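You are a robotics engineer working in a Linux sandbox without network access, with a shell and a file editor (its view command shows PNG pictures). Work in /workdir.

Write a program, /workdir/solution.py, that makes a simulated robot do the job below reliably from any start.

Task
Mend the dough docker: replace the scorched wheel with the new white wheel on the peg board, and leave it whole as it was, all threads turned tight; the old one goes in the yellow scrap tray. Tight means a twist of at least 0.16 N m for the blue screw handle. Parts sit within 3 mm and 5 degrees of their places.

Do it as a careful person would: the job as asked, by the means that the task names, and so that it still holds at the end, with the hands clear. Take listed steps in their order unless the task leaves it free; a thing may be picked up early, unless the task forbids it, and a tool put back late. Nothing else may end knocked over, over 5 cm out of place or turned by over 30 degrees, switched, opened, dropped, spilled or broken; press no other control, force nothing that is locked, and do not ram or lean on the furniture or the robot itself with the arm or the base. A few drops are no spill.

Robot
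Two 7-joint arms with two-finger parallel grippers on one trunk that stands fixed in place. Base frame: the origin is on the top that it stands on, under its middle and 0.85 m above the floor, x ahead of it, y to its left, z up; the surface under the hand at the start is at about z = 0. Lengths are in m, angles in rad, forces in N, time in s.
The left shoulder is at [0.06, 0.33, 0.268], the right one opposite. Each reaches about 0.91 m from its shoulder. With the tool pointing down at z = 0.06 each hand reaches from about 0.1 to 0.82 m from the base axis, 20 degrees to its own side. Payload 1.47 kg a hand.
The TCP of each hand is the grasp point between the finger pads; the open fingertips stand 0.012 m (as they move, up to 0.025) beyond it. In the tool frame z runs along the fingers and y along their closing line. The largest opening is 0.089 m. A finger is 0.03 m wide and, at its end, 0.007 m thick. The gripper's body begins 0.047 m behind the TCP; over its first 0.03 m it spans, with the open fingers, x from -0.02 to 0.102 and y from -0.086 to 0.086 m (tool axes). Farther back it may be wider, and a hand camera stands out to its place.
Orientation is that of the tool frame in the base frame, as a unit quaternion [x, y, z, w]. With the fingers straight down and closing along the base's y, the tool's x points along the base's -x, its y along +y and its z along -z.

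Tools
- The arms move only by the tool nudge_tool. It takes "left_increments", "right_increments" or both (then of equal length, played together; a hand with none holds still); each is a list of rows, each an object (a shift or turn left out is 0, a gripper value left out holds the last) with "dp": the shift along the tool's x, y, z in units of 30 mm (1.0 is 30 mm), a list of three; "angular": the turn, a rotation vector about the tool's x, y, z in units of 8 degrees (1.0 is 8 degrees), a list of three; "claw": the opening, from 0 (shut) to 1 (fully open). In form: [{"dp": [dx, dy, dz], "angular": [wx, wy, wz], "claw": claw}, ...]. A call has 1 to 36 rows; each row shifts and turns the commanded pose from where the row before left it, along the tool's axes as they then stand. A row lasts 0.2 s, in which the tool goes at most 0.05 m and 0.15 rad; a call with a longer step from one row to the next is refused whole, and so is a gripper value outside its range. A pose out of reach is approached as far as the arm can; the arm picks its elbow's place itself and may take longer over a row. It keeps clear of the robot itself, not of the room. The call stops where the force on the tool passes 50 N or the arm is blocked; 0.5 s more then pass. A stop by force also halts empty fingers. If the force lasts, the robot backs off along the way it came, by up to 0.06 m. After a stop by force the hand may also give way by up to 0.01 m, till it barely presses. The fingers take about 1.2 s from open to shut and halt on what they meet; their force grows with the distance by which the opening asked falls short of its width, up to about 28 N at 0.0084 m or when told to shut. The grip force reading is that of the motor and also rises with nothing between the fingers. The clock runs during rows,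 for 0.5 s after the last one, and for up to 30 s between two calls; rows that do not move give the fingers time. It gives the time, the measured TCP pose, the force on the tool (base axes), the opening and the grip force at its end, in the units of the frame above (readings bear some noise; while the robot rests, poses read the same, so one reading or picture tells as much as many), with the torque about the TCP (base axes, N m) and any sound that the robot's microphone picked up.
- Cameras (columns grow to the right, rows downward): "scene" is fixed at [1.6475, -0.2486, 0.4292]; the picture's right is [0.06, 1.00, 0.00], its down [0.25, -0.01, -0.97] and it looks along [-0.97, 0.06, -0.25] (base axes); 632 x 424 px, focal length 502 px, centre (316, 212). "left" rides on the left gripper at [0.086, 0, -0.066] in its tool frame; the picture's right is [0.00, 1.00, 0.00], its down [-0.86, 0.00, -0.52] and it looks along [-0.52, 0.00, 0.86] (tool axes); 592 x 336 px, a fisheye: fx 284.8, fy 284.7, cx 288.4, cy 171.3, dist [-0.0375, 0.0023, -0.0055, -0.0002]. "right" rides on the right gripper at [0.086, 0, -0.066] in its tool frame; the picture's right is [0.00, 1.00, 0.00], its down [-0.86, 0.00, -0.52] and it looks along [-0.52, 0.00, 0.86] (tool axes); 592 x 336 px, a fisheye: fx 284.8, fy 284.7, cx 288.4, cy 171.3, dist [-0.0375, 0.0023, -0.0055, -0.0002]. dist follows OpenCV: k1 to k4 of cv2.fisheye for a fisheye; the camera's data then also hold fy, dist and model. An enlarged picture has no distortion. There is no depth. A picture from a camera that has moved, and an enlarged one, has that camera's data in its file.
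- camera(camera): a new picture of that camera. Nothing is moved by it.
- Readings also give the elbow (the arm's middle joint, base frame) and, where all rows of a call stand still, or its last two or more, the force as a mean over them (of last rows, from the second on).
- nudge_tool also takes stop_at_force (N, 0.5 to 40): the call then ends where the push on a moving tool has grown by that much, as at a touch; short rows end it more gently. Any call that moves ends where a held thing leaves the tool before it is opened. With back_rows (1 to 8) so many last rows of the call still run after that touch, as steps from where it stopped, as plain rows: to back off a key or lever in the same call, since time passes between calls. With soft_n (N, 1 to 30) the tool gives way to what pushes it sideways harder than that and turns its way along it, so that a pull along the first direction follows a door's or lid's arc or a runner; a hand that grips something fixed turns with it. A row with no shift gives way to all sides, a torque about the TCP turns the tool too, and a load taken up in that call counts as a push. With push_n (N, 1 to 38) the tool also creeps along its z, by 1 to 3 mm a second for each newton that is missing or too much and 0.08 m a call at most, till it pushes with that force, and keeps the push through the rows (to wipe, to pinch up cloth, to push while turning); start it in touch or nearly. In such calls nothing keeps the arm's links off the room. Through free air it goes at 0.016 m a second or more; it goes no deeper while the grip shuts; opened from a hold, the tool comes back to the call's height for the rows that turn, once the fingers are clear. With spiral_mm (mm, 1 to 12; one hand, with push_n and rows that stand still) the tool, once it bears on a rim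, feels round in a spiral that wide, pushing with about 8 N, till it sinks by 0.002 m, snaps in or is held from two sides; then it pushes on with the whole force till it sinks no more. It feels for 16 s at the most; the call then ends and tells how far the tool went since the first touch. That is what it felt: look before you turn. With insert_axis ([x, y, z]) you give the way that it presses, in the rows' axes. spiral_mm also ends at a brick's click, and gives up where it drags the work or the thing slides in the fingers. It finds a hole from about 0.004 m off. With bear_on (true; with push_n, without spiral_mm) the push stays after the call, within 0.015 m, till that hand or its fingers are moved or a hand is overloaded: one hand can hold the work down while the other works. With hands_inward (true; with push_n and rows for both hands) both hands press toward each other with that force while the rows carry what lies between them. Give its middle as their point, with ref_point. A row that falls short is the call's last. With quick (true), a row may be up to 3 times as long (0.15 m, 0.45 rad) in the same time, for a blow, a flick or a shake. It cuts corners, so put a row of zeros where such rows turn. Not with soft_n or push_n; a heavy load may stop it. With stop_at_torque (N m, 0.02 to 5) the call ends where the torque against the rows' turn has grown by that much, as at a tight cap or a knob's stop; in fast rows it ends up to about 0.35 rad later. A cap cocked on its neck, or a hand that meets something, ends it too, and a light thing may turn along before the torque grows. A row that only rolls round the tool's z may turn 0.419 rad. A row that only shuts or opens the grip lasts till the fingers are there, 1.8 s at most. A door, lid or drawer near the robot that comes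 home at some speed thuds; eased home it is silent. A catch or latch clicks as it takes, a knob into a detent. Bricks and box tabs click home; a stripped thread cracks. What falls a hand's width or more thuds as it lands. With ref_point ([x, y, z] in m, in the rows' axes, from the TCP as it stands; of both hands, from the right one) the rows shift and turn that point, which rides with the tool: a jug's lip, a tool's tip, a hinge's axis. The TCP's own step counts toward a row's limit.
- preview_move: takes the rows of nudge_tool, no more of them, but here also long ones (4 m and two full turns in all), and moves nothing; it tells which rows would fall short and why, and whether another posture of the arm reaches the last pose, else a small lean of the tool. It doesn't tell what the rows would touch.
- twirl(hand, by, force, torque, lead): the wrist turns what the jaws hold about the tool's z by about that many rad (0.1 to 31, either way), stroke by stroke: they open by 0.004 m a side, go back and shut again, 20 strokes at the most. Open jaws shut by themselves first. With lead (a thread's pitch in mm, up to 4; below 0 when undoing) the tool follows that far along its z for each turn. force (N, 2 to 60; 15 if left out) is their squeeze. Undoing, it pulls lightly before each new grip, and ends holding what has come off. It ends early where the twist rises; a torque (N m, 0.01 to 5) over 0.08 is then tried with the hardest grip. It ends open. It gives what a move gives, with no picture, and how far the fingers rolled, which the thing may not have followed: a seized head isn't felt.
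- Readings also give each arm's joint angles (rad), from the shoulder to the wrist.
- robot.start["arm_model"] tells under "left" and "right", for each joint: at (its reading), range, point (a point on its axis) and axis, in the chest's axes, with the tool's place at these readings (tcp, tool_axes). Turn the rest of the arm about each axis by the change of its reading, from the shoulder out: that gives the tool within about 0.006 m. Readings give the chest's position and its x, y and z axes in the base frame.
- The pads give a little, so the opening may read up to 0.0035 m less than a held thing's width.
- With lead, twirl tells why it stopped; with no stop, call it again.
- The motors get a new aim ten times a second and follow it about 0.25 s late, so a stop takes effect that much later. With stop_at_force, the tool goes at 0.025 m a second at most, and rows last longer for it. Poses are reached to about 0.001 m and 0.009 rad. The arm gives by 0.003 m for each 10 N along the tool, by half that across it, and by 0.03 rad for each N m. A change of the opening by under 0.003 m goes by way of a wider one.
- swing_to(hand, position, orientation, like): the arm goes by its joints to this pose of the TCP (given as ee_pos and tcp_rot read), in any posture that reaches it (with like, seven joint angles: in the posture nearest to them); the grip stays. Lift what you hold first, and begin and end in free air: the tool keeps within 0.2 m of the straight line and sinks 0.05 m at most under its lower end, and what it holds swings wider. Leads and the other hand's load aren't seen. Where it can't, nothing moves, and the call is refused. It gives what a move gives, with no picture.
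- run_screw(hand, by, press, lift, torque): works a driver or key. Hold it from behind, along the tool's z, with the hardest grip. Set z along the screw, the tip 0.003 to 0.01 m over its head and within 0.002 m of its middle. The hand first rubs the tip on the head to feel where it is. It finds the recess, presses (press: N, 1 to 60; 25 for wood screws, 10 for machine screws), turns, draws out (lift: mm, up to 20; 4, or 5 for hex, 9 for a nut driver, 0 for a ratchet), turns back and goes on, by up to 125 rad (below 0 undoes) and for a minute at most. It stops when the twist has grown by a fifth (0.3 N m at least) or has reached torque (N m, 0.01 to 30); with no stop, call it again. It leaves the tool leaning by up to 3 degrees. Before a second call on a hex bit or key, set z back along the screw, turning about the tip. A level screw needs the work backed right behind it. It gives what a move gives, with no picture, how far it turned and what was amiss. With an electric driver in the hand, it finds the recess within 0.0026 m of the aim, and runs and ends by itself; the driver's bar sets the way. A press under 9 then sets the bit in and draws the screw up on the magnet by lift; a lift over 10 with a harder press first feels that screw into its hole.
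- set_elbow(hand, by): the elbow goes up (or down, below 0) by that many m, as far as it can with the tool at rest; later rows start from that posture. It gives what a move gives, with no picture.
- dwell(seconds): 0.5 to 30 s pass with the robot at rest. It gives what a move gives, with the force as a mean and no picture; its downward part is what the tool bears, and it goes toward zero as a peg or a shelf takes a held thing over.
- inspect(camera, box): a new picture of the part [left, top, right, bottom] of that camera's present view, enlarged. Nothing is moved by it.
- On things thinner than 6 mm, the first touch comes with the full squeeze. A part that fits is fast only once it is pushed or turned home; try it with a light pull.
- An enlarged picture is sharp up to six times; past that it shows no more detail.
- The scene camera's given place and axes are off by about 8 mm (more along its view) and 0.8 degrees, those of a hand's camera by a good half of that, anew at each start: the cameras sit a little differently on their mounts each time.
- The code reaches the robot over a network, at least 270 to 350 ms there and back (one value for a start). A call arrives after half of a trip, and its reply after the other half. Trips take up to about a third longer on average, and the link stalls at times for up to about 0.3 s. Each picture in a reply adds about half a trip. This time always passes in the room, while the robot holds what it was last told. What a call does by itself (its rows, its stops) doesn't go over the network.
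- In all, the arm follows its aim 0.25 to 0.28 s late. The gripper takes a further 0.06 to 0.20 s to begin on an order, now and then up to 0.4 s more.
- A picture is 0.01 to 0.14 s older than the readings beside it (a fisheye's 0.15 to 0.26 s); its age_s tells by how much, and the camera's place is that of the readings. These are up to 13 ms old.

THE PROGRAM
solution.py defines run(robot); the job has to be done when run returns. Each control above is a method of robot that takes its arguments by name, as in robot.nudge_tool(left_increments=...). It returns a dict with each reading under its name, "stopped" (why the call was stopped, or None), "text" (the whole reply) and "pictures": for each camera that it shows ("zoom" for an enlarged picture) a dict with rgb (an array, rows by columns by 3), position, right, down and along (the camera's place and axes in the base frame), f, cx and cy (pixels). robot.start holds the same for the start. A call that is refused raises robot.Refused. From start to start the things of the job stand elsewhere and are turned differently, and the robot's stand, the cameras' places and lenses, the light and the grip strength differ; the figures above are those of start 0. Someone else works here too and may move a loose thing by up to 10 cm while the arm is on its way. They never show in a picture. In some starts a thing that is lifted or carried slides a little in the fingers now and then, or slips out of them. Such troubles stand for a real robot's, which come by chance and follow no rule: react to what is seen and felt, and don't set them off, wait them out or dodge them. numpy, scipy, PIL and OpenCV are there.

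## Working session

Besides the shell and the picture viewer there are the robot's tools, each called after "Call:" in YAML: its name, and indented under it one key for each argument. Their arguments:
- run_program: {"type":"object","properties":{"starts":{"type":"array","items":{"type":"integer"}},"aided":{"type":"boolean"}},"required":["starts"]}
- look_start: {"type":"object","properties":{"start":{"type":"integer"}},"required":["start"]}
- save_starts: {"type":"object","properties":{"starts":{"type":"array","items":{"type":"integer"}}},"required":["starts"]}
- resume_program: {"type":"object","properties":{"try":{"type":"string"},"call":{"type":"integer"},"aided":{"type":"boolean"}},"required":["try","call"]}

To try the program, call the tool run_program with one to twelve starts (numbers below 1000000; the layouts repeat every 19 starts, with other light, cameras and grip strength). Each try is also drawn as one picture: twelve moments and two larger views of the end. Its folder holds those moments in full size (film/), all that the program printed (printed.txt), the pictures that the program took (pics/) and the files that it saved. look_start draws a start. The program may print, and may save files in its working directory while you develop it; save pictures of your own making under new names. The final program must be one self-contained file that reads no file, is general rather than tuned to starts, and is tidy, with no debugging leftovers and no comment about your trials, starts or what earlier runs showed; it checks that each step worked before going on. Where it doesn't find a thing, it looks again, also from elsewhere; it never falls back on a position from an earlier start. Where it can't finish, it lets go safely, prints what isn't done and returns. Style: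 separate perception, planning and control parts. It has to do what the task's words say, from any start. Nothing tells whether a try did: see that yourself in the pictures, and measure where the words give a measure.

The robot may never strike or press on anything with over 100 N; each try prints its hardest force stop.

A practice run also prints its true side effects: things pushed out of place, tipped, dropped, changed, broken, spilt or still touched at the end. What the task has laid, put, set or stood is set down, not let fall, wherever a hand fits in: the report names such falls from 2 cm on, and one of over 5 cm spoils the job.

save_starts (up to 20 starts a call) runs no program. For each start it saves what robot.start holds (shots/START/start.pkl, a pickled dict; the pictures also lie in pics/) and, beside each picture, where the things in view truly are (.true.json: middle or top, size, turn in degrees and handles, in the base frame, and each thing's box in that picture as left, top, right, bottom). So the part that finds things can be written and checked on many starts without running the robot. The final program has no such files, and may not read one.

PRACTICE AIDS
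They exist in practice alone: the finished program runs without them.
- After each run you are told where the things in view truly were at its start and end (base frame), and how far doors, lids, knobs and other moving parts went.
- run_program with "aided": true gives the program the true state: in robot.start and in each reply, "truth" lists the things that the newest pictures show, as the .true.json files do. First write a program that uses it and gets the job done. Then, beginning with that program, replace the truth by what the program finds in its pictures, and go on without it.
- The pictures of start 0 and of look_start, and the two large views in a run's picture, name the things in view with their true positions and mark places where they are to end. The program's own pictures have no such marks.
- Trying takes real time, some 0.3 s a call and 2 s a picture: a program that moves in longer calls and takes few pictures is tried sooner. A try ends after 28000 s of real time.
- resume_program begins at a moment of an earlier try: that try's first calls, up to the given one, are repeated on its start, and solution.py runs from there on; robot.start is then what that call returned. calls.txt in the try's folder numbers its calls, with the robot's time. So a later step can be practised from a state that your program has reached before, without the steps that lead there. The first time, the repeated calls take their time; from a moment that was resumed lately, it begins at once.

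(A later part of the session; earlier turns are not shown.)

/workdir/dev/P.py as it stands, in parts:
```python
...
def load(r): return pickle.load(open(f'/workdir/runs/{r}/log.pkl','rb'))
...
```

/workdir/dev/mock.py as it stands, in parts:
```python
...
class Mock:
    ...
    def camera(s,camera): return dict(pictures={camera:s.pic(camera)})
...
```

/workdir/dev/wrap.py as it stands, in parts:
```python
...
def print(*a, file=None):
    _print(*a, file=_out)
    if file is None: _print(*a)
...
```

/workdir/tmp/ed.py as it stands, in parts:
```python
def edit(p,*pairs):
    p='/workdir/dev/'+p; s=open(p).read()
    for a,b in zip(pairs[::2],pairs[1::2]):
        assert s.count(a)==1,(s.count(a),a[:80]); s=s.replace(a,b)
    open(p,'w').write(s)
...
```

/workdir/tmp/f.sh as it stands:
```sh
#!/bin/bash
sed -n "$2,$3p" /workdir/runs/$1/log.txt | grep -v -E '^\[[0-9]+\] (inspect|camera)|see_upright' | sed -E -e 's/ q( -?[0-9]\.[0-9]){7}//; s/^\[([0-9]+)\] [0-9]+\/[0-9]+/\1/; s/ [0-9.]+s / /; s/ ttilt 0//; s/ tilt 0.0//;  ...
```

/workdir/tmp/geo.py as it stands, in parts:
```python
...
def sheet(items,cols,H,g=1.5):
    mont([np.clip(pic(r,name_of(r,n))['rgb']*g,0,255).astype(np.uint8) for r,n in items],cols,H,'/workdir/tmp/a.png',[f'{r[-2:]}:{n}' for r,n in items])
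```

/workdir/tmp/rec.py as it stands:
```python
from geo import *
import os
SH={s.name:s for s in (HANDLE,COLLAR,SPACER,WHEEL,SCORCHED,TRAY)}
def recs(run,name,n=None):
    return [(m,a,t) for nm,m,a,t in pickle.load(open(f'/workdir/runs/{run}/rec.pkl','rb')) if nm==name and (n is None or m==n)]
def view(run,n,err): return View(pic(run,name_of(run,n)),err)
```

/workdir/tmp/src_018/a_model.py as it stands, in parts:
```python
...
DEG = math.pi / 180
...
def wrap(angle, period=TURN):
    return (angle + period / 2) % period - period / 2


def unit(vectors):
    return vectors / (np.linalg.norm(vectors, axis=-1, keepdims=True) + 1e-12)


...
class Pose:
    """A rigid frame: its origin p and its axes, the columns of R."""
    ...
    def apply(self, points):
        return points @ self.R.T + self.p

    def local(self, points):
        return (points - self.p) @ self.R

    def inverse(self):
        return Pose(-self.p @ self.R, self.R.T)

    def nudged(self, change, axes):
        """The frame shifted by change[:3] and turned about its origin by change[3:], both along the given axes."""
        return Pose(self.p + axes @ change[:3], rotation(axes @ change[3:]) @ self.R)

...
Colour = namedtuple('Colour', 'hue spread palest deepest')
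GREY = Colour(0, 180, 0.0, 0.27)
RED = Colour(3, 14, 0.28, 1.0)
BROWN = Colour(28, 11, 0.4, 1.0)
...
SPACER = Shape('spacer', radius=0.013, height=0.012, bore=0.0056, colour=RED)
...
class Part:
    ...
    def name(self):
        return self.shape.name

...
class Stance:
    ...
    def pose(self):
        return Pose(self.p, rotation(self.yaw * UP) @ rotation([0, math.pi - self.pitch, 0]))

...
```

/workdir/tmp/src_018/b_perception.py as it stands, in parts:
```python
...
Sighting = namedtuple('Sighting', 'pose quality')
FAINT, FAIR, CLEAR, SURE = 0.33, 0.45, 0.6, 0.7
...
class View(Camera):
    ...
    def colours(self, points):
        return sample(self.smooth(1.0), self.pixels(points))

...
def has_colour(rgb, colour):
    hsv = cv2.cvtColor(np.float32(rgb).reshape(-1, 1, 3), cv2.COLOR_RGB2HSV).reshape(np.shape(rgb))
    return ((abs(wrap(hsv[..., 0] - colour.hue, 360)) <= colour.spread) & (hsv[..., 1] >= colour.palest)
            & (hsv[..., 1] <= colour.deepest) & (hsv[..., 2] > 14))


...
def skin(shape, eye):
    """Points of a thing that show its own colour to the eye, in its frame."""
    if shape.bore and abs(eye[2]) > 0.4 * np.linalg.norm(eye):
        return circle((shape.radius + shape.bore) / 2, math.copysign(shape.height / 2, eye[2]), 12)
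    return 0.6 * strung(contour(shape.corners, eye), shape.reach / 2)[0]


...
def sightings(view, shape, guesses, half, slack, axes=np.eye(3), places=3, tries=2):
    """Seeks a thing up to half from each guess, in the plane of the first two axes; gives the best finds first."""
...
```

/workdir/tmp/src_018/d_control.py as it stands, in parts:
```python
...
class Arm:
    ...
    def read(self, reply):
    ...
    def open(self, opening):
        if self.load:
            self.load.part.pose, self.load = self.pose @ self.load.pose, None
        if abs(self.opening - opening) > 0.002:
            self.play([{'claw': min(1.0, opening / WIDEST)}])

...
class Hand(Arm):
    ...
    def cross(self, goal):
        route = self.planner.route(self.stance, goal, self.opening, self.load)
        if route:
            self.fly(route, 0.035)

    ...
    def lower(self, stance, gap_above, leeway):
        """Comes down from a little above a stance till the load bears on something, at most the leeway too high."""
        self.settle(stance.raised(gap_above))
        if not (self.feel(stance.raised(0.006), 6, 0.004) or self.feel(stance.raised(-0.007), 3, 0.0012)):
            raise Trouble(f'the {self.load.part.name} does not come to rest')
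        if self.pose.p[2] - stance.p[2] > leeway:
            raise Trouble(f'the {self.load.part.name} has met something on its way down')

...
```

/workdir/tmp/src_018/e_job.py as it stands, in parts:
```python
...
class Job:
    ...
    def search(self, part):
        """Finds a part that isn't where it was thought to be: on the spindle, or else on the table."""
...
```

```bash
cd /workdir; for x in "77 no.stance" "79 no.stance"; do set -- $x; n=$(grep -n "$2" runs/018_start$1/log.txt | head -1 | cut -d: -f1); echo "--- $1"; tmp/f.sh 018_start$1 $((n-22)) $((n+14)) 140; done; n=$(grep -n "not where it was" runs/018_start82/log.txt | head -1 | cut -d: -f1); echo "--- 82"; tmp/f.sh 018_start82 $((n-6)) $((n+62)) 150 | grep -v "fly.follow n3"; grep -h "calibrated" runs/018_*/log.txt | sed -E 's/ +calibrated//; s/ p 0.[0-9 .-]+tilt/ tilt/' | cut -c1-130 | awk 'NR%2==0'
```

```text
--- 77
== recover sw
158 r recover.open n1 p .6492 -.1459 .1342 y-43 w .0689 f 0.2 0.2 -0.3 tz 0.01  
159 r rise.follow n5 p .6481 -.1457 .2104 y-43 w .0689 f -0.1 0.1 0.3 tz -0.03  
== search sw
160 r fly.follow n9 p .6485 -.2058 .4040 y-90 p-20 w .0689 f 0.1 -0.1 0.4 tz 0.00  
 see_dropped ['sw q 0.38 p .6474 -.1626 .0071 yaw 21 err 0.4 3.4 -3.9 yaw -14 ttilt 180', 'sw q 0.37 p .6476 -.1635 .0070 tilt 0.0 yaw 0 err
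162 r fly.follow n16 p .6470 -.1440 .1169 y-90 p20 w .0689 f 0.4 -0.0 -0.5 tz 0.00  
 see_dropped ['sw q 0.71 p .6468 -.1666 .0109 yaw 5 err -0.2 -0.6 -0.1 yaw 0 ttilt 180', 'sw q 0.53 p .6468 -.1667 .0109 tilt 0.0 yaw 11 err
 see_any_way sw q 0.71 p .6468 -.1666 .0109 yaw 5 err -0.2 -0.6 -0.1 yaw 0 ttilt 180
 shows_hole True
 spikes_present [65, 125, 155, 245, 335]
 sightings ['scrap tray q 0.81 p .6708 -.1600 .0140 yaw 135 err -2.2 6.0 1.0 yaw -2']
== take sw
165 r fly.follow n16 p .6494 -.1657 .1068 y-40 p15 w .0689 f 0.3 0.1 -0.1 tz 0.04  
 see_again sw q 0.78 p .6470 -.1661 .0109 yaw 5 err 0.0 -0.1 -0.1 yaw 0 ttilt 180
Trying again: the right hand has no stance for that.
== recover sw
167 r rise.follow n6 p .6487 -.1656 .1807 y-40 p15 w .0689 f -0.1 -0.3 0.1 tz -0.03  
== make_room sw
== drag sw
168 r drag.open n1 p .6486 -.1657 .1804 y-40 p15 w .0003 f 0.0 -0.1 -0.3 tz 0.02  
169 r fly.follow n5 p .6474 -.1666 .1171 y-45 w .0003 f 0.3 0.3 -0.0 tz 0.02  
 see_again sw q 0.72 p .6467 -.1660 .0111 yaw 5 err -0.3 0.0 0.1 yaw 0 ttilt 180
171 r fly.follow n5 p .6461 -.1668 .0638 y-45 w .0003 f 0.2 -0.0 -0.2 tz 0.00  
172 r drag.feel n19 p .6467 -.1653 .0423 y-45 w .0003 f -0.7 0.4 1.0 tz 0.01 STOP F 
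173 r make_room.drag n17 p .6705 -.1595 .0423 y-45 w .0003 f -0.9 -0.3 3.3 tz 0.03  
174 r rise.follow n5 p .6706 -.1612 .1165 y-45 w .0003 f -0.1 -0.0 0.1 tz 0.03  
175 r fly.follow n9 p .6689 -.1421 .1217 y-90 p20 w .0003 f -0.1 -0.1 -0.0 tz 0.01  
--- 79
== move spacer left
== take spacer
216 l take.open n1 p .4289 .0195 .2879 y33 w .0391 f 0.0 0.1 -0.1 tz -0.01  
217 l fly.follow n15 p .2118 .1008 .1036 y15 w .0391 f -0.1 -0.3 -0.3 tz 0.01  
 see_again spacer q 0.93 p .2101 .0984 .0060 yaw 0 err 0.1 -0.6 -0.0 yaw -107
219 l fly.follow n3 p .2099 .0980 .1011 y15 w .0391 f -0.1 0.3 -0.3 tz -0.01  
220 l take.feel n15 p .2104 .0989 .0253 y15 w .0391 f -1.2 0.4 0.5 tz 0.00  
221 l fly.follow n3 p .2097 .0975 .0275 y15 w .0391 f 0.0 -0.1 0.1 tz 0.04  
222 l fly.follow n3 p .2104 .0988 .0265 y15 w .0391 f -0.1 0.0 -0.1 tz 0.00  
223 l fly.follow n3 p .2105 .0988 .0265 y15 w .0391 f -0.1 -0.2 0.3 tz 0.02  
224 l fly.follow n3 p .2108 .0976 .0276 y15 w .0391 f -0.4 0.2 0.2 tz 0.02  
 see_again spacer q 0.90 p .2109 .0983 .0059 yaw 0 err 0.9 -0.7 -0.1 yaw -107
226 l take.grip n1 p .2108 .0976 .0276 y15 w .0261 f -0.1 0.1 0.1 tz 0.03  
227 l take.feel n15 p .2111 .0975 .1012 y15 w .0261 f -0.3 -0.4 0.0 tz 0.03  
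== put_on_spindle left
228 l fly.follow n16 p .4297 .0204 .2904 y30 w .0261 f 0.3 0.3 -0.2 tz -0.01  
 see_in_hand spacer q 0.46 p .0071 -.0003 .0140 tilt 37.8 yaw 11 err -6.7 -3.5 7.5 yaw -111 slid 7.4 -0.3 -7.6
Trying again: the left hand has no stance for that.
== recover spacer
DROP spacer at .4237 .0166 .3294 rel -0.007 -0.004 0.329
230 l rise.follow n4 p .4289 .0216 .3425 y30 w .0382 f -0.5 0.7 0.0 tz -0.03  
231 l rise.follow n3 p .4288 .0215 .3422 y30 w .0382 f -0.1 -0.0 -0.2 tz -0.02  
Trying again: the spacer slipped out of the left hand.
== recover spacer
232 l rise.follow n5 p .4296 .0207 .3964 y30 w .0382 f 0.1 -0.1 0.1 tz 0.00  
== search spacer
233 l fly.follow n5 p .4492 .0311 .3047 y30 w .0382 f 0.0 -0.4 -0.4 tz 0.00  
 see_on_spindle spacer q 0.75 p .4302 .0205 .1959 yaw 0 err -0.8 -0.5 0.9 yaw -137
== take spacer
235 l fly.follow n3 p .4298 .0209 .2914 y30 w .0382 f -0.2 -0.3 -0.0 tz 0.00  
--- 82
204 l stretch.swing n0 p .4835 .0106 .4297 y53 w .0691 f -0.5 0.7 0.3 tz 0.01  
== take white wheel
205 l fly.follow n13 p .2811 .0007 .1181 y24 w .0691 f -0.1 -0.2 -0.3 tz 0.03  
 see_again white wheel q 0.26 p .2942 -.0112 .0265 yaw 3 err -1.8 0.8 -0.5 yaw -7
Trying again: the white wheel is not where it was.
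== recover white wheel
207 l rise.follow n5 p .2819 .0002 .1931 y24 w .0691 f -0.3 0.2 0.6 tz 0.01  
== search white wheel
208 l fly.follow n9 p .3323 .0260 .4035 y30 p-20 w .0691 f -0.7 0.2 0.8 tz 0.00  
 see_dropped ['white wheel q 0.83 p .2805 .1191 .0067 yaw 15 err -0.5 -0.9 -0.3 yaw -0', 'white wheel q 0.81 p .2968 -.0130 .0079 tilt 0.0 yaw 10 err 
210 l fly.follow n11 p .3008 .0094 .1185 y30 w .0691 f 0.1 -0.1 -0.5 tz 0.00  
 see_dropped ['white wheel q 0.88 p .2966 -.0109 .0274 yaw 10 err 0.6 1.1 0.4 yaw -0', 'white wheel q 0.88 p .2966 -.0109 .0274 tilt 0.0 yaw 10 err 0.
 see_any_way white wheel q 0.88 p .2966 -.0109 .0274 yaw 10 err 0.6 1.1 0.4 yaw -0
 shows_hole True
== take white wheel
 see_again white wheel q 0.89 p .2968 -.0110 .0275 yaw 10 err 0.8 1.0 0.5 yaw -0
214 l take.feel n16 p .2966 -.0096 .0438 y25 w .0691 f 0.0 -0.5 0.5 tz 0.01  
 see_again white wheel q 0.77 p .2968 -.0109 .0275 yaw 10 err 0.8 1.1 0.5 yaw -0
220 l take.grip n1 p .2966 -.0113 .0447 y25 w .0545 f -0.2 0.1 0.1 tz -0.03  
221 l take.feel n15 p .2961 -.0108 .1198 y25 w .0545 f 0.1 0.5 -0.3 tz 0.01  
== put_on_spindle left
222 l fly.follow n13 p .4681 -.0143 .2890 y31 w .0545 f 0.2 -0.2 -0.1 tz -0.01  
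 see_in_hand white wheel q 0.69 p .0002 .0007 .0174 yaw 16 err 0.1 1.1 0.5 yaw -0 slid 0.4 0.7 0.1
228 l lower.feel n18 p .4691 -.0130 .2040 y31 w .0545 f 0.3 0.0 -0.7 tz -0.02  
229 l lower.feel n10 p .4675 -.0129 .2006 y31 w .0545 f 0.6 0.4 -0.2 tz 0.05 STOP F 
230 l release.open n1 p .4676 -.0129 .2006 y31 w .0689 f -0.2 -0.1 0.3 tz -0.02  
231 l rise.follow n6 p .4678 -.0122 .2887 y31 w .0689 f -0.1 0.2 0.2 tz 0.01  
 see_on_spindle white wheel q 0.71 p .4672 -.0128 .1827 yaw 17 err 0.2 1.2 -0.3 yaw -0
 see_again white wheel q 0.71 p .4672 -.0128 .1827 yaw 17 err 0.2 1.2 -0.3 yaw -0
== move spacer left
== take spacer
233 l take.open n1 p .4677 -.0122 .2885 y31 w .0391 f -0.2 -0.1 0.0 tz -0.02  
234 l fly.follow n15 p .2205 -.0961 .1022 y-0 w .0391 f -0.1 -0.2 -0.0 tz 0.02  
 see_again spacer q 0.92 p .2202 -.0984 .0060 yaw -0 err 0.2 0.6 -0.0 yaw -106
237 l take.feel n16 p .2199 -.1003 .0273 y0 w .0391 f 1.1 0.2 0.8 tz 0.00  
 see_again spacer q 0.93 p .2202 -.0984 .0061 yaw -0 err 0.2 0.6 0.1 yaw -106
242 l take.grip n1 p .2203 -.0984 .0272 y-0 w .0255 f 0.1 -0.1 -0.1 tz 0.02  
243 l take.feel n15 p .2213 -.0973 .1013 y-0 w .0255 f -0.1 -0.1 0.3 tz -0.01  
 2.3s handle q 0.90 tilt 0.0 yaw 15 err -0.1 -0.7 -0.5 yaw 0 ttilt 0 cam -2.0 -2.2 -7.0 0.58 0.09 -0.27
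 2.0s handle q 0.92 tilt 0.0 yaw 15 err 0.3 1.2 -0.5 yaw -0 ttilt 0 cam 2.4 0.4 -0.8 -0.08 0.23 0.16
 1.4s handle q 0.84 tilt 0.0 yaw 15 err 0.3 0.5 -0.5 yaw -0 ttilt 0 cam -0.5 -0.6 -9.2 0.06 0.01 -0.18
 3.2s handle q 0.88 tilt 0.0 yaw 15 err -0.9 -0.7 -0.5 yaw -0 ttilt 0 cam 0.4 -3.2 -1.9 0.13 -0.18 0.02
 2.3s handle q 0.88 tilt 0.0 yaw 15 err 1.0 -0.4 -0.5 yaw -0 ttilt 0 cam 2.2 -1.9 -7.3 0.77 0.26 -0.14
 2.9s handle q 0.88 tilt 0.0 yaw 15 err 0.0 0.4 -0.5 yaw 0 ttilt 0 cam -0.8 2.6 -6.9 0.17 -0.12 -0.15
 1.2s handle q 0.87 tilt 0.0 yaw 15 err -0.1 -1.4 -0.5 yaw -0 ttilt 0 cam 0.6 0.5 -2.6 -0.00 -0.04 0.28
 2.2s handle q 0.87 tilt 0.0 yaw 15 err 0.1 -0.4 -0.5 yaw -0 ttilt 0 cam -2.3 3.5 -6.6 0.09 -0.02 0.18
 1.0s handle q 0.81 tilt 0.0 yaw 15 err 0.9 -0.4 -0.5 yaw -0 ttilt 0 cam 1.2 0.2 -9.8 0.04 -0.02 0.27
 2.0s handle q 0.88 tilt 0.0 yaw 15 err -0.5 0.7 -0.5 yaw -0 ttilt 0 cam -2.8 -2.2 11.1 0.10 0.09 0.24
 2.2s handle q 0.86 tilt 0.0 yaw 14 err 0.2 0.6 -0.5 yaw -1 ttilt 0 cam -5.8 0.1 4.2 -0.01 0.07 0.31
 2.3s handle q 0.91 tilt 0.0 yaw 15 err 0.2 -0.7 -0.5 yaw 0 ttilt 0 cam 3.1 -2.2 7.5 0.48 -0.27 -0.00
```

```bash
cd /workdir; n=$(grep -n "on its way down" runs/018_start82/log.txt | head -1 | cut -d: -f1); tmp/f.sh 018_start82 $((n-19)) $((n+30)) 150 | grep -v "fly.follow n3"; grep -h see_in_hand runs/01[678]*/log.txt | awk '{for(i=1;i<=NF;i++) if($i=="q"){q=$(i+1)}; if(q<0.62) print}' | cut -c16-170; grep -h see_in_hand runs/01[678]*/log.txt | wc -l; cd tmp; cat > t40.py <<'E'
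from rec import *
import re
items=[('018_start79',229)]
L=open('/workdir/runs/018_start82/log.txt').read().split('\n'); k=[i for i,l in enumerate(L) if 'on its way down' in l][0]
c=[int(l[1:l.index(']')]) for l in L[:k+20] if re.match(r'\[\d+\] inspect',l)]
kk=int([l for l in L[:k] if l.startswith('[')][-1][1:4])
items+=[('018_start82',[x for x in c if x<kk][-1]),('018_start82',[x for x in c if x>kk][0])]
sheet(items,3,420)
E
python3 t40.py
```

```text
 see_again white wheel q 0.85 p .2812 .1208 .0073 yaw 15 err 0.2 0.8 0.3 yaw -0
258 l take.feel n16 p .2807 .1222 .0256 y30 w .0690 f 0.1 -0.4 -0.3 tz -0.01  
 see_again white wheel q 0.79 p .2812 .1210 .0074 yaw 15 err 0.2 1.0 0.4 yaw -0
263 l take.grip n1 p .2808 .1206 .0243 y30 w .0543 f -0.2 0.2 0.1 tz 0.00  
264 l take.feel n16 p .2810 .1196 .0992 y30 p1 w .0543 f 0.4 -0.1 0.3 tz -0.03  
== put_on_spindle left
265 l fly.follow n16 p .4671 -.0134 .2888 y31 w .0540 f 0.4 -0.2 0.2 tz 0.01  
 see_in_hand white wheel q 0.56 p -.0041 .0007 .0179 tilt 2.9 yaw 17 err 3.7 2.3 -3.3 yaw 1 ttilt 6 slid -3.7 0.7 0.9
271 l lower.feel n11 p .4654 -.0168 .2658 y31 p-1 w .0540 f -0.1 0.2 0.3 tz 0.01 STOP F 
Trying again: the white wheel has met something on its way down.
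== recover white wheel
272 l rise.follow n5 p .4639 -.0161 .3187 y31 p-2 w .0540 f -0.2 0.4 -0.2 tz 0.00  
== park left left
273 l fly.follow n15 p .2789 .1197 .1026 y30 p-2 w .0540 f 0.1 0.2 -0.6 tz -0.02  
 see_in_hand white wheel q 0.75 p .0001 .0007 .0145 tilt 6.3 yaw 15 err 0.6 0.8 0.7 yaw 0 ttilt 7 slid 4.2 0.1 -3.4
 is_bare_round True
276 l fly.follow n5 p .2787 .1174 .0484 y30 w .0540 f 0.4 0.1 -0.5 tz -0.01  
278 l lower.feel n5 p .2820 .1204 .0272 y30 p1 w .0540 f -0.6 -0.2 -1.1 tz 0.04  
279 l lower.feel n10 p .2811 .1198 .0239 y30 p1 w .0540 f -0.9 0.1 0.6 tz -0.01 STOP F 
280 l release.open n1 p .2811 .1198 .0238 y30 p1 w .0685 f -0.2 -0.1 -0.2 tz 0.02  
281 l rise.follow n5 p .2811 .1202 .0990 y30 w .0685 f -0.0 0.0 0.0 tz -0.06  
 see_again white wheel q 0.85 p .2816 .1202 .0073 yaw 15 err 0.6 0.2 0.3 yaw -0
== take white wheel
 see_again white wheel q 0.85 p .2816 .1201 .0072 yaw 15 err 0.6 0.1 0.2 yaw -0
284 l take.feel n15 p .2807 .1205 .0232 y30 w .0685 f 0.6 0.1 0.2 tz 0.02  
 see_again white wheel q 0.80 p .2815 .1202 .0076 yaw 15 err 0.5 0.2 0.6 yaw -0
290 l take.grip n1 p .2810 .1205 .0249 y30 w .0543 f -0.2 0.0 0.3 tz 0.05  
 0.3s white wheel q 0.61 p 0.0002 0.0001 0.0173 tilt 0.0 yaw 46 err -0.8 -0.8 1.2 yaw -0 ttilt 0 slid -0.4 0.1 0.2
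 0.3s white wheel q 0.61 p 0.0008 -0.0005 0.0170 tilt 0.0 yaw -0 err -1.0 0.2 -0.2 yaw -0 ttilt 1 slid 1.2 -0.5 -0.4
 0.2s white wheel q 0.60 p 0.0001 -0.0007 0.0157 tilt 3.3 yaw 30 err 1.0 -0.8 0.4 yaw -0 ttilt 3 slid 0.4 -0.7 -1.9
 1.6s white wheel q 0.40 p -0.0043 -0.0010 0.0185 tilt 3.7 yaw -15 err -4.3 -2.4 -3.7 yaw 0 ttilt 9 slid -3.8 -1.0 0.7
 0.3s white wheel q 0.61 p 0.0003 0.0008 0.0172 tilt 0.0 yaw -30 err -0.7 0.8 -0.1 yaw 0 ttilt 0 slid 0.2 0.8 -0.2
 0.3s white wheel q 0.61 p 0.0007 -0.0009 0.0168 tilt 0.0 yaw 15 err 0.1 -0.7 0.3 yaw 0 ttilt 0 slid 0.6 -0.9 -0.5
 1.0s spacer q 0.46 p 0.0071 -0.0003 0.0140 tilt 37.8 yaw 11 err -6.7 -3.5 7.5 yaw -111 ttilt 0 slid 7.4 -0.3 -7.6
 1.4s spacer q 0.44 p -0.0018 -0.0006 0.0239 tilt 38.8 yaw -6 err 0.2 -0.4 -2.0 yaw -143 ttilt 0 slid -1.3 -0.6 2.4
 0.2s white wheel q 0.61 p -0.0011 -0.0001 0.0170 tilt 0.6 yaw 15 err 1.2 -0.5 0.7 yaw -0 ttilt 0 slid -1.0 -0.1 -0.6
 1.8s scorched wheel q 0.57 p 0.0002 0.0004 0.0173 tilt 0.7 yaw 93 err -0.3 0.2 0.1 yaw 0 ttilt 0 slid 1.2 0.4 -0.1
 1.7s scorched wheel q 0.30 p -0.0060 0.0042 0.0172 tilt 3.9 yaw 54 err -2.5 3.8 4.0 yaw -15 ttilt 169 slid -5.5 4.2 -3.6
 2.3s white wheel q 0.56 p -0.0041 0.0007 0.0179 tilt 2.9 yaw 17 err 3.7 2.3 -3.3 yaw 1 ttilt 6 slid -3.7 0.7 0.9
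333
```

View /workdir/tmp/a.png

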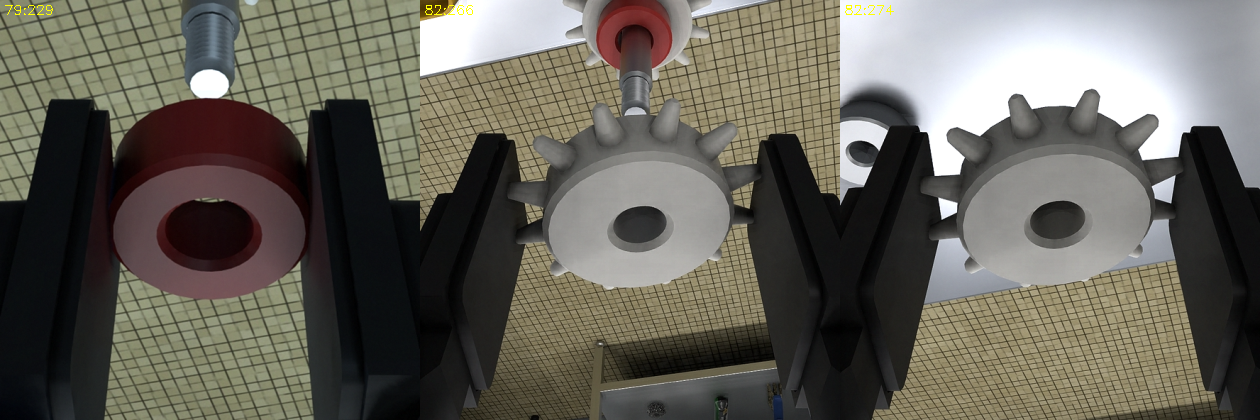

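```bash
cd /workdir/tmp; cat > t43.py <<'E'
from rec import *
import glob
out=[]
for d in sorted(glob.glob('/workdir/runs/01[4678]_start*')):
    run=d.split('/')[-1]
    try: R=pickle.load(open(d+'/rec.pkl','rb'))
    except Exception: continue
    for nm,n,a,t in R:
        if nm=='see_in_hand' and a[1]=='spacer':
            v=view(run,n,a[0]); pose=Pose(*a[2])@Pose(*a[3])
        elif nm=='see_again' and a[1][0]=='spacer':
            v=view(run,n,a[0]); pose=Pose(a[1][1],a[1][2])
        else: continue
        rgb=v.colours(pose.apply(skin(SPACER,pose.local(v.camera.p))))
        hsv=cv2.cvtColor(np.float32(rgb).reshape(-1,1,3),cv2.COLOR_RGB2HSV)[:,0]
        out.append((run,n,nm,np.median(wrap(hsv[:,0],360)),np.median(hsv[:,1]),np.median(hsv[:,2]),has_colour(rgb,RED).mean()))
for k in ('see_in_hand','see_again'):
    o=[x for x in out if x[2]==k]; A=np.array([x[3:] for x in o]); print(k,len(o),np.percentile(A,[0,5,50,95,100],axis=0).round(2).T)
    for x in o:
        if x[-1]<0.8: print('  ',x[0],x[1],np.round(x[3:],2))
E
python3 t43.py
```

```text
see_in_hand 90 [[-11.62  -6.99   0.63   5.33   6.93]
 [  0.24   0.32   0.51   0.68   0.72]
 [ 35.44  43.52  59.02  80.9   85.48]
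 [  0.     0.7    1.     1.     1.  ]]
   014_start43 186 [-11.62   0.36  57.28   0.25]
   014_start47 206 [-10.33   0.33  60.48   0.58]
   017_start67 154 [-11.2    0.31  56.19   0.5 ]
   018_start79 229 [-6.67  0.24 64.09  0.  ]
   018_start79 245 [-7.25  0.24 68.4   0.  ]
see_again 234 [[-1.5338e+02 -3.0500e+00  1.1000e+00  4.0600e+00  6.5200e+00]
 [ 1.0000e-01  4.4000e-01  6.0000e-01  7.0000e-01  7.3000e-01]
 [ 5.2960e+01  6.9340e+01  9.6420e+01  1.3310e+02  1.5387e+02]
 [ 0.0000e+00  7.5000e-01  1.0000e+00  1.0000e+00  1.0000e+00]]
   014_start39 118 [-0.12  0.61 90.5   0.75]
   014_start42 211 [ 1.91  0.59 94.64  0.75]
   014_start43 110 [-1.01  0.59 75.35  0.75]
   014_start45 215 [ 0.53  0.57 93.42  0.75]
   014_start46 109 [ 4.08  0.64 93.16  0.75]
   014_start50 215 [ 4.36  0.63 96.55  0.75]
   016_start46 106 [ 4.26  0.64 98.06  0.75]
   016_start51 187 [ 0.55  0.58 76.42  0.75]
   016_start52 106 [ 3.27  0.71 89.94  0.75]
   016_start53 130 [ 0.42  0.58 86.01  0.75]
   016_start55 115 [  2.1    0.52 105.35   0.75]
   016_start59 115 [  1.47   0.67 102.49   0.75]
   017_start61 205 [-153.38    0.17  153.87    0.  ]
   017_start61 228 [-1.61  0.55 70.9   0.75]
   017_start63 107 [  0.75   0.64 101.75   0.75]
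   017_start63 131 [-149.4     0.15   86.53    0.  ]
   017_start65 115 [  3.29   0.67 123.13   0.75]
   017_start65 258 [  3.93   0.62 114.58   0.75]
   017_start67 130 [6.000e-02 6.800e-01 8.245e+01 7.500e-01]
   017_start69 104 [  2.97   0.69 115.31   0.75]
   017_start69 246 [  2.81   0.7  102.34   0.75]
   017_start70 238 [-1.4122e+02  1.0000e-01  1.4396e+02  0.0000e+00]
   017_start70 263 [-1.03  0.53 83.35  0.75]
   017_start71 110 [ 1.24  0.63 94.32  0.75]
   018_start72 128 [  1.3    0.65 124.58   0.75]
   018_start83 251 [  0.78   0.53 110.75   0.75]
```

```bash
cd /workdir/tmp; cat > t44.py <<'E'
from rec import *
import glob,collections,re
np.set_printoptions(suppress=True,linewidth=150)
out=collections.defaultdict(list)
for d in sorted(glob.glob('/workdir/runs/01[4678]_start*')):
    run=d.split('/')[-1]
    try: R=pickle.load(open(d+'/rec.pkl','rb'))
    except Exception: continue
    L=open(d+'/log.txt').read().split('\n')
    res={k:[l for l in L if l.startswith('    '+k+' ')] for k in ('see_in_hand','see_again')}; cnt=collections.Counter()
    for nm,n,a,t in R:
        if nm not in res: continue
        l=res[nm][cnt[nm]]; cnt[nm]+=1
        q,x,y,z=map(float,re.search(r' q (\S+) p (\S+) (\S+) (\S+)',l).groups())
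        if nm=='see_in_hand': sh=SH[a[1]]; pose=Pose(*a[2])@Pose(*a[3])
        else:
            sh=SH[a[1][0]]; pose=Pose([x,y,z],a[1][2])
            if q<0.45: continue
        v=view(run,n,a[0])
        rgb=v.colours(pose.apply(skin(sh,pose.local(v.camera.p))))
        hsv=cv2.cvtColor(np.float32(rgb).reshape(-1,1,3),cv2.COLOR_RGB2HSV)[:,0]
        out[sh.name,nm].append((run,n,np.median(wrap(hsv[:,0]-sh.colour.hue,360))+sh.colour.hue,np.median(hsv[:,1]),np.median(hsv[:,2]),has_colour(rgb,sh.colour).mean(),q))
for k,o in sorted(out.items()):
    A=np.array([x[2:] for x in o]); P=np.percentile(A,[0,2,50,98,100],axis=0).T
    print(k,len(o),'hue',P[0].round(0),'sat',P[1].round(2),'val',P[2].round(0)[[0,2,4]],'frac',P[3].round(2)[:2],'q',P[4].round(2)[:3])
E
python3 t44.py
```

```text
('collar', 'see_again') 235 hue [-174. -163. -137.  166.  170.] sat [0.   0.01 0.05 0.18 0.21] val [ 61. 125. 227.] frac [1. 1.] q [0.58 0.6  0.84]
('collar', 'see_in_hand') 87 hue [-175. -166. -140.  165.  175.] sat [0.01 0.01 0.05 0.18 0.2 ] val [ 49. 110. 226.] frac [1. 1.] q [0.67 0.7  0.8 ]
('handle', 'see_again') 243 hue [214. 215. 217. 220. 221.] sat [0.43 0.52 0.62 0.76 0.79] val [ 25.  66. 114.] frac [0.77 0.97] q [0.74 0.82 0.92]
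('handle', 'see_in_hand') 95 hue [214. 214. 216. 218. 219.] sat [0.55 0.58 0.69 0.78 0.8 ] val [ 43.  61. 114.] frac [0.81 0.84] q [0.66 0.72 0.81]
('scorched wheel', 'see_again') 178 hue [25. 25. 29. 32. 33.] sat [0.54 0.56 0.64 0.71 0.74] val [ 42.  75. 109.] frac [0.83 0.83] q [0.49 0.58 0.75]
('scorched wheel', 'see_in_hand') 45 hue [25. 27. 29. 31. 32.] sat [0.07 0.52 0.65 0.73 0.73] val [34. 52. 78.] frac [0.   0.73] q [0.   0.26 0.79]
('spacer', 'see_again') 231 hue [-8. -4.  1.  4.  7.] sat [0.32 0.42 0.6  0.72 0.73] val [ 53.  97. 150.] frac [0.75 0.75] q [0.65 0.68 0.83]
('spacer', 'see_in_hand') 90 hue [-12. -11.   1.   7.   7.] sat [0.24 0.29 0.51 0.69 0.72] val [35. 59. 85.] frac [0.  0.2] q [0.44 0.68 0.81]
('white wheel', 'see_again') 353 hue [-170. -167.   37.  156.  175.] sat [0.01 0.01 0.05 0.15 0.15] val [ 88. 134. 198.] frac [1. 1.] q [0.49 0.61 0.78]
('white wheel', 'see_in_hand') 131 hue [-170. -169.   37.  153.  173.] sat [0.01 0.02 0.05 0.15 0.15] val [ 84. 114. 159.] frac [1. 1.] q [0.4  0.61 0.68]
```

```bash
cd /workdir/tmp; python3 - <<'E'
from ed import *
edit('src/a_model.py',"RED = Colour(3, 14, 0.28, 1.0)","RED = Colour(-3, 19, 0.17, 1.0)")
E
cat > t45.py <<'E'
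from rec import *
import glob,collections,re
np.set_printoptions(suppress=True,linewidth=150)
NM={'handle':'blue screw handle','collar':'steel collar','spacer':'red spacer'}
def new(view, shape, tool, expected):
    sight = unit(expected.p - tool.local(view.camera.p))
    axes = tool.R @ np.column_stack([np.cross([0, 1, 0], sight), [0, 1, 0], sight])
    best = Sighting(tool @ expected, 0.0)
    pose=best.pose
    for slide, swing, again in ((0.003, 0,0), (0.012, 4,0),(0.006,1,1)):
        if again: pose=best.pose
        guesses = [pose.nudged(np.array([0, 0, d, 0, k * 0.003 / shape.reach, 0]), axes)
                   for d in np.arange(-slide, slide + 0.001, 0.003) for k in np.arange(-swing, swing + 0.1, 0.5)]
        found = sightings(view, shape, guesses, slide, [0.003, 0.001, 0.003, 0.02, 0.05, 0.02], axes, places=1,tries=TR)
        best = max([best] + found, key=lambda sighting: sighting.quality)
        if best.quality > CLEAR:
            break
    return Sighting(tool.inverse() @ best.pose, best.quality)
for d in sorted(glob.glob('/workdir/runs/01[14678]_start*')):
    run=d.split('/')[-1]
    try: R=pickle.load(open(d+'/rec.pkl','rb'))
    except Exception: continue
    res=[l for l in open(d+'/log.txt') if l.startswith('    see_in_hand ')]
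    for (nm,n,a,t),l in zip([r for r in R if r[0]=='see_in_hand'],res):
        q=float(re.search(r' q (\S+)',l).group(1)); slid=np.abs([float(x) for x in l.split('slid')[1].split()]).max()
        if q>0.6 and slid<2.5: continue
        sh=SH[a[1]]; v=view(run,n,a[0]); tool=Pose(*a[2]); exp=Pose(*a[3]); s=f'{run[1:3]} {run[-2:]} {n} {sh.name[:8]} was {q:.2f}'
        tr=[x for x in t if x['name']==NM.get(sh.name,sh.name)]; tr=min(tr,key=lambda x:np.linalg.norm(x['centre']-tool.p)) if tr else None
        for f,TR in ((see_in_hand,0),(new,2),(new,6)):
            t0=time.time(); r=f(v,sh,tool,exp); p=tool@r.pose
            s+=f' | q {r.quality:.2f} '+(f"e {np.linalg.norm(p.p-tr['centre'])*1e3:.1f}" if tr else f'{np.round((r.pose.p-exp.p)*1e3,0)}')+f' t{p.tilt/DEG:.0f} {time.time()-t0:.1f}s'
        print(s,tr and tr['tilt'])
E
python3 t45.py
```

```text
11 27 97 collar was 0.82 | q 0.82 e 1.2 t0 0.2s | q 0.82 e 1.2 t0 0.1s | q 0.82 e 1.2 t0 0.2s 0
11 27 295 handle was 0.86 | q 0.86 e 2.0 t1 0.2s | q 0.86 e 2.0 t1 0.1s | q 0.86 e 2.0 t1 0.1s 0
11 29 108 handle was 0.85 | q 0.85 e 0.7 t2 1.5s | q 0.85 e 0.7 t2 1.7s | q 0.85 e 0.7 t2 1.7s 1
11 30 103 handle was 0.78 | q 0.78 e 3.9 t4 0.2s | q 0.78 e 3.9 t4 0.1s | q 0.78 e 3.9 t4 0.1s 4
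11 31 116 handle was 0.71 | q 0.71 e 1.3 t1 1.7s | q 0.71 e 1.3 t1 1.5s | q 0.84 e 0.4 t0 1.7s 1
11 32 119 handle was 0.85 | q 0.85 e 2.1 t1 0.2s | q 0.85 e 2.1 t1 0.1s | q 0.85 e 2.1 t1 0.2s 1
11 32 350 handle was 0.85 | q 0.85 e 1.8 t0 0.2s | q 0.85 e 1.8 t0 0.1s | q 0.85 e 1.8 t0 0.2s 0
11 33 59 handle was 0.82 | q 0.82 e 0.8 t1 0.2s | q 0.82 e 0.8 t1 0.1s | q 0.82 e 0.8 t1 0.1s 0
11 33 427 handle was 0.88 | q 0.88 e 4.2 t5 0.2s | q 0.88 e 4.2 t5 0.1s | q 0.88 e 4.2 t5 0.1s 176
11 33 558 handle was 0.84 | q 0.84 e 0.6 t0 0.2s | q 0.84 e 0.6 t0 0.1s | q 0.84 e 0.6 t0 0.1s 180
11 34 260 handle was 0.84 | q 0.84 e 1.7 t1 0.2s | q 0.84 e 1.7 t1 0.1s | q 0.84 e 1.7 t1 0.1s 0
11 35 129 handle was 0.72 | q 0.72 e 3.5 t4 0.2s | q 0.72 e 3.5 t4 0.1s | q 0.72 e 3.5 t4 0.1s 176
11 37 358 handle was 0.76 | q 0.76 e 2.9 t6 0.2s | q 0.76 e 2.9 t6 0.1s | q 0.76 e 2.9 t6 0.1s 173
14 41 208 spacer was 0.85 | q 0.85 [-0.  0. -3.] t1 0.4s | q 0.85 [-0.  0. -3.] t1 0.2s | q 0.85 [-0.  0. -3.] t1 0.3s None
14 49 159 scorched was 0.00 | q 0.00 [ 0.  0. -0.] t1 0.4s | q 0.00 [ 0.  0. -0.] t1 0.4s | q 0.00 [ 0.  0. -0.] t1 0.4s None
14 49 200 scorched was 0.74 | q 0.74 [-0.  3.  0.] t1 0.2s | q 0.74 [-0.  3.  0.] t1 0.1s | q 0.74 [-0.  3.  0.] t1 0.2s None
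16 46 225 collar was 0.80 | q 0.80 [-0. -1.  4.] t0 0.3s | q 0.80 [-0. -1.  4.] t0 0.1s | q 0.80 [-0. -1.  4.] t0 0.2s None
16 51 137 scorched was 0.81 | q 0.81 [-2.  1.  3.] t1 0.2s | q 0.81 [-2.  1.  3.] t1 0.1s | q 0.81 [-2.  1.  3.] t1 0.2s None
16 51 181 spacer was 0.83 | q 0.83 [-0. -0. -4.] t1 0.2s | q 0.83 [-0. -0. -4.] t1 0.1s | q 0.83 [-0. -0. -4.] t1 0.2s None
16 53 60 handle was 0.75 | q 0.75 [ 1. -1.  3.] t1 0.2s | q 0.75 [ 1. -1.  3.] t1 0.1s | q 0.76 [ 1. -1.  3.] t1 0.1s None
16 55 198 spacer was 0.82 | q 0.82 [ 0.  0. -4.] t1 0.2s | q 0.82 [ 0.  0. -4.] t1 0.1s | q 0.82 [ 0.  0. -4.] t1 0.2s None
17 65 320 handle was 0.83 | q 0.83 e 1.6 t1 0.2s | q 0.83 e 1.6 t1 0.1s | q 0.83 e 0.9 t0 0.1s 0
17 69 359 handle was 0.83 | q 0.83 e 1.4 t0 0.2s | q 0.83 e 1.4 t0 0.1s | q 0.83 e 1.4 t0 0.2s 0
17 70 182 scorched was 0.75 | q 0.75 e 1.8 t2 2.2s | q 0.75 e 1.8 t2 1.2s | q 0.75 e 1.8 t2 2.0s 2
17 70 355 handle was 0.81 | q 0.81 e 2.9 t2 0.2s | q 0.81 e 2.9 t2 0.1s | q 0.81 e 2.9 t2 0.1s 2
17 70 375 handle was 0.82 | q 0.82 e 1.2 t1 0.2s | q 0.82 e 1.2 t1 0.1s | q 0.82 e 1.2 t1 0.1s 0
17 71 98 white wh was 0.60 | q 0.60 e 1.3 t3 0.2s | q 0.60 e 1.3 t3 0.2s | q 0.60 e 1.3 t3 0.2s 3
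18 72 115 white wh was 0.40 | q 0.40 e 6.2 t4 1.5s | q 0.69 e 0.6 t9 1.6s | q 0.69 e 0.6 t9 2.0s 9
18 72 354 handle was 0.85 | q 0.85 e 1.9 t1 0.2s | q 0.85 e 1.9 t1 0.1s | q 0.85 e 1.9 t1 0.1s 0
18 78 124 spacer was 0.80 | q 0.80 e 1.2 t0 0.2s | q 0.80 e 1.2 t0 0.1s | q 0.80 e 1.2 t0 0.1s 0
18 79 187 scorched was 0.75 | q 0.75 e 0.9 t2 0.2s | q 0.75 e 0.9 t2 0.1s | q 0.75 e 0.9 t2 0.2s 178
18 79 229 spacer was 0.46 | q 0.81 e 0.4 t1 0.2s | q 0.81 e 0.4 t1 0.1s | q 0.81 e 0.4 t1 0.1s 0
18 79 245 spacer was 0.44 | q 0.82 e 0.6 t1 0.2s | q 0.82 e 0.6 t1 0.1s | q 0.82 e 0.6 t1 0.1s 0
18 81 111 handle was 0.85 | q 0.85 e 2.9 t3 0.2s | q 0.85 e 2.9 t3 0.1s | q 0.85 e 2.9 t3 0.1s 4
18 81 248 scorched was 0.57 | q 0.57 e 0.4 t1 1.3s | q 0.57 e 0.4 t1 1.3s | q 0.57 e 0.4 t1 1.9s 0
18 82 190 scorched was 0.30 | q 0.30 e 6.1 t4 2.0s | q 0.35 e 2.7 t9 2.1s | q 0.35 e 4.7 t6 2.5s 169
18 82 266 white wh was 0.56 | q 0.56 e 5.5 t3 1.8s | q 0.68 e 0.2 t6 1.9s | q 0.71 e 1.0 t6 2.4s 6
18 82 274 white wh was 0.75 | q 0.75 e 1.2 t6 0.3s | q 0.75 e 1.2 t6 0.2s | q 0.75 e 1.2 t6 0.2s 7
18 82 336 handle was 0.82 | q 0.82 e 0.7 t0 0.2s | q 0.82 e 0.7 t0 0.1s | q 0.82 e 0.7 t0 0.1s 0
```

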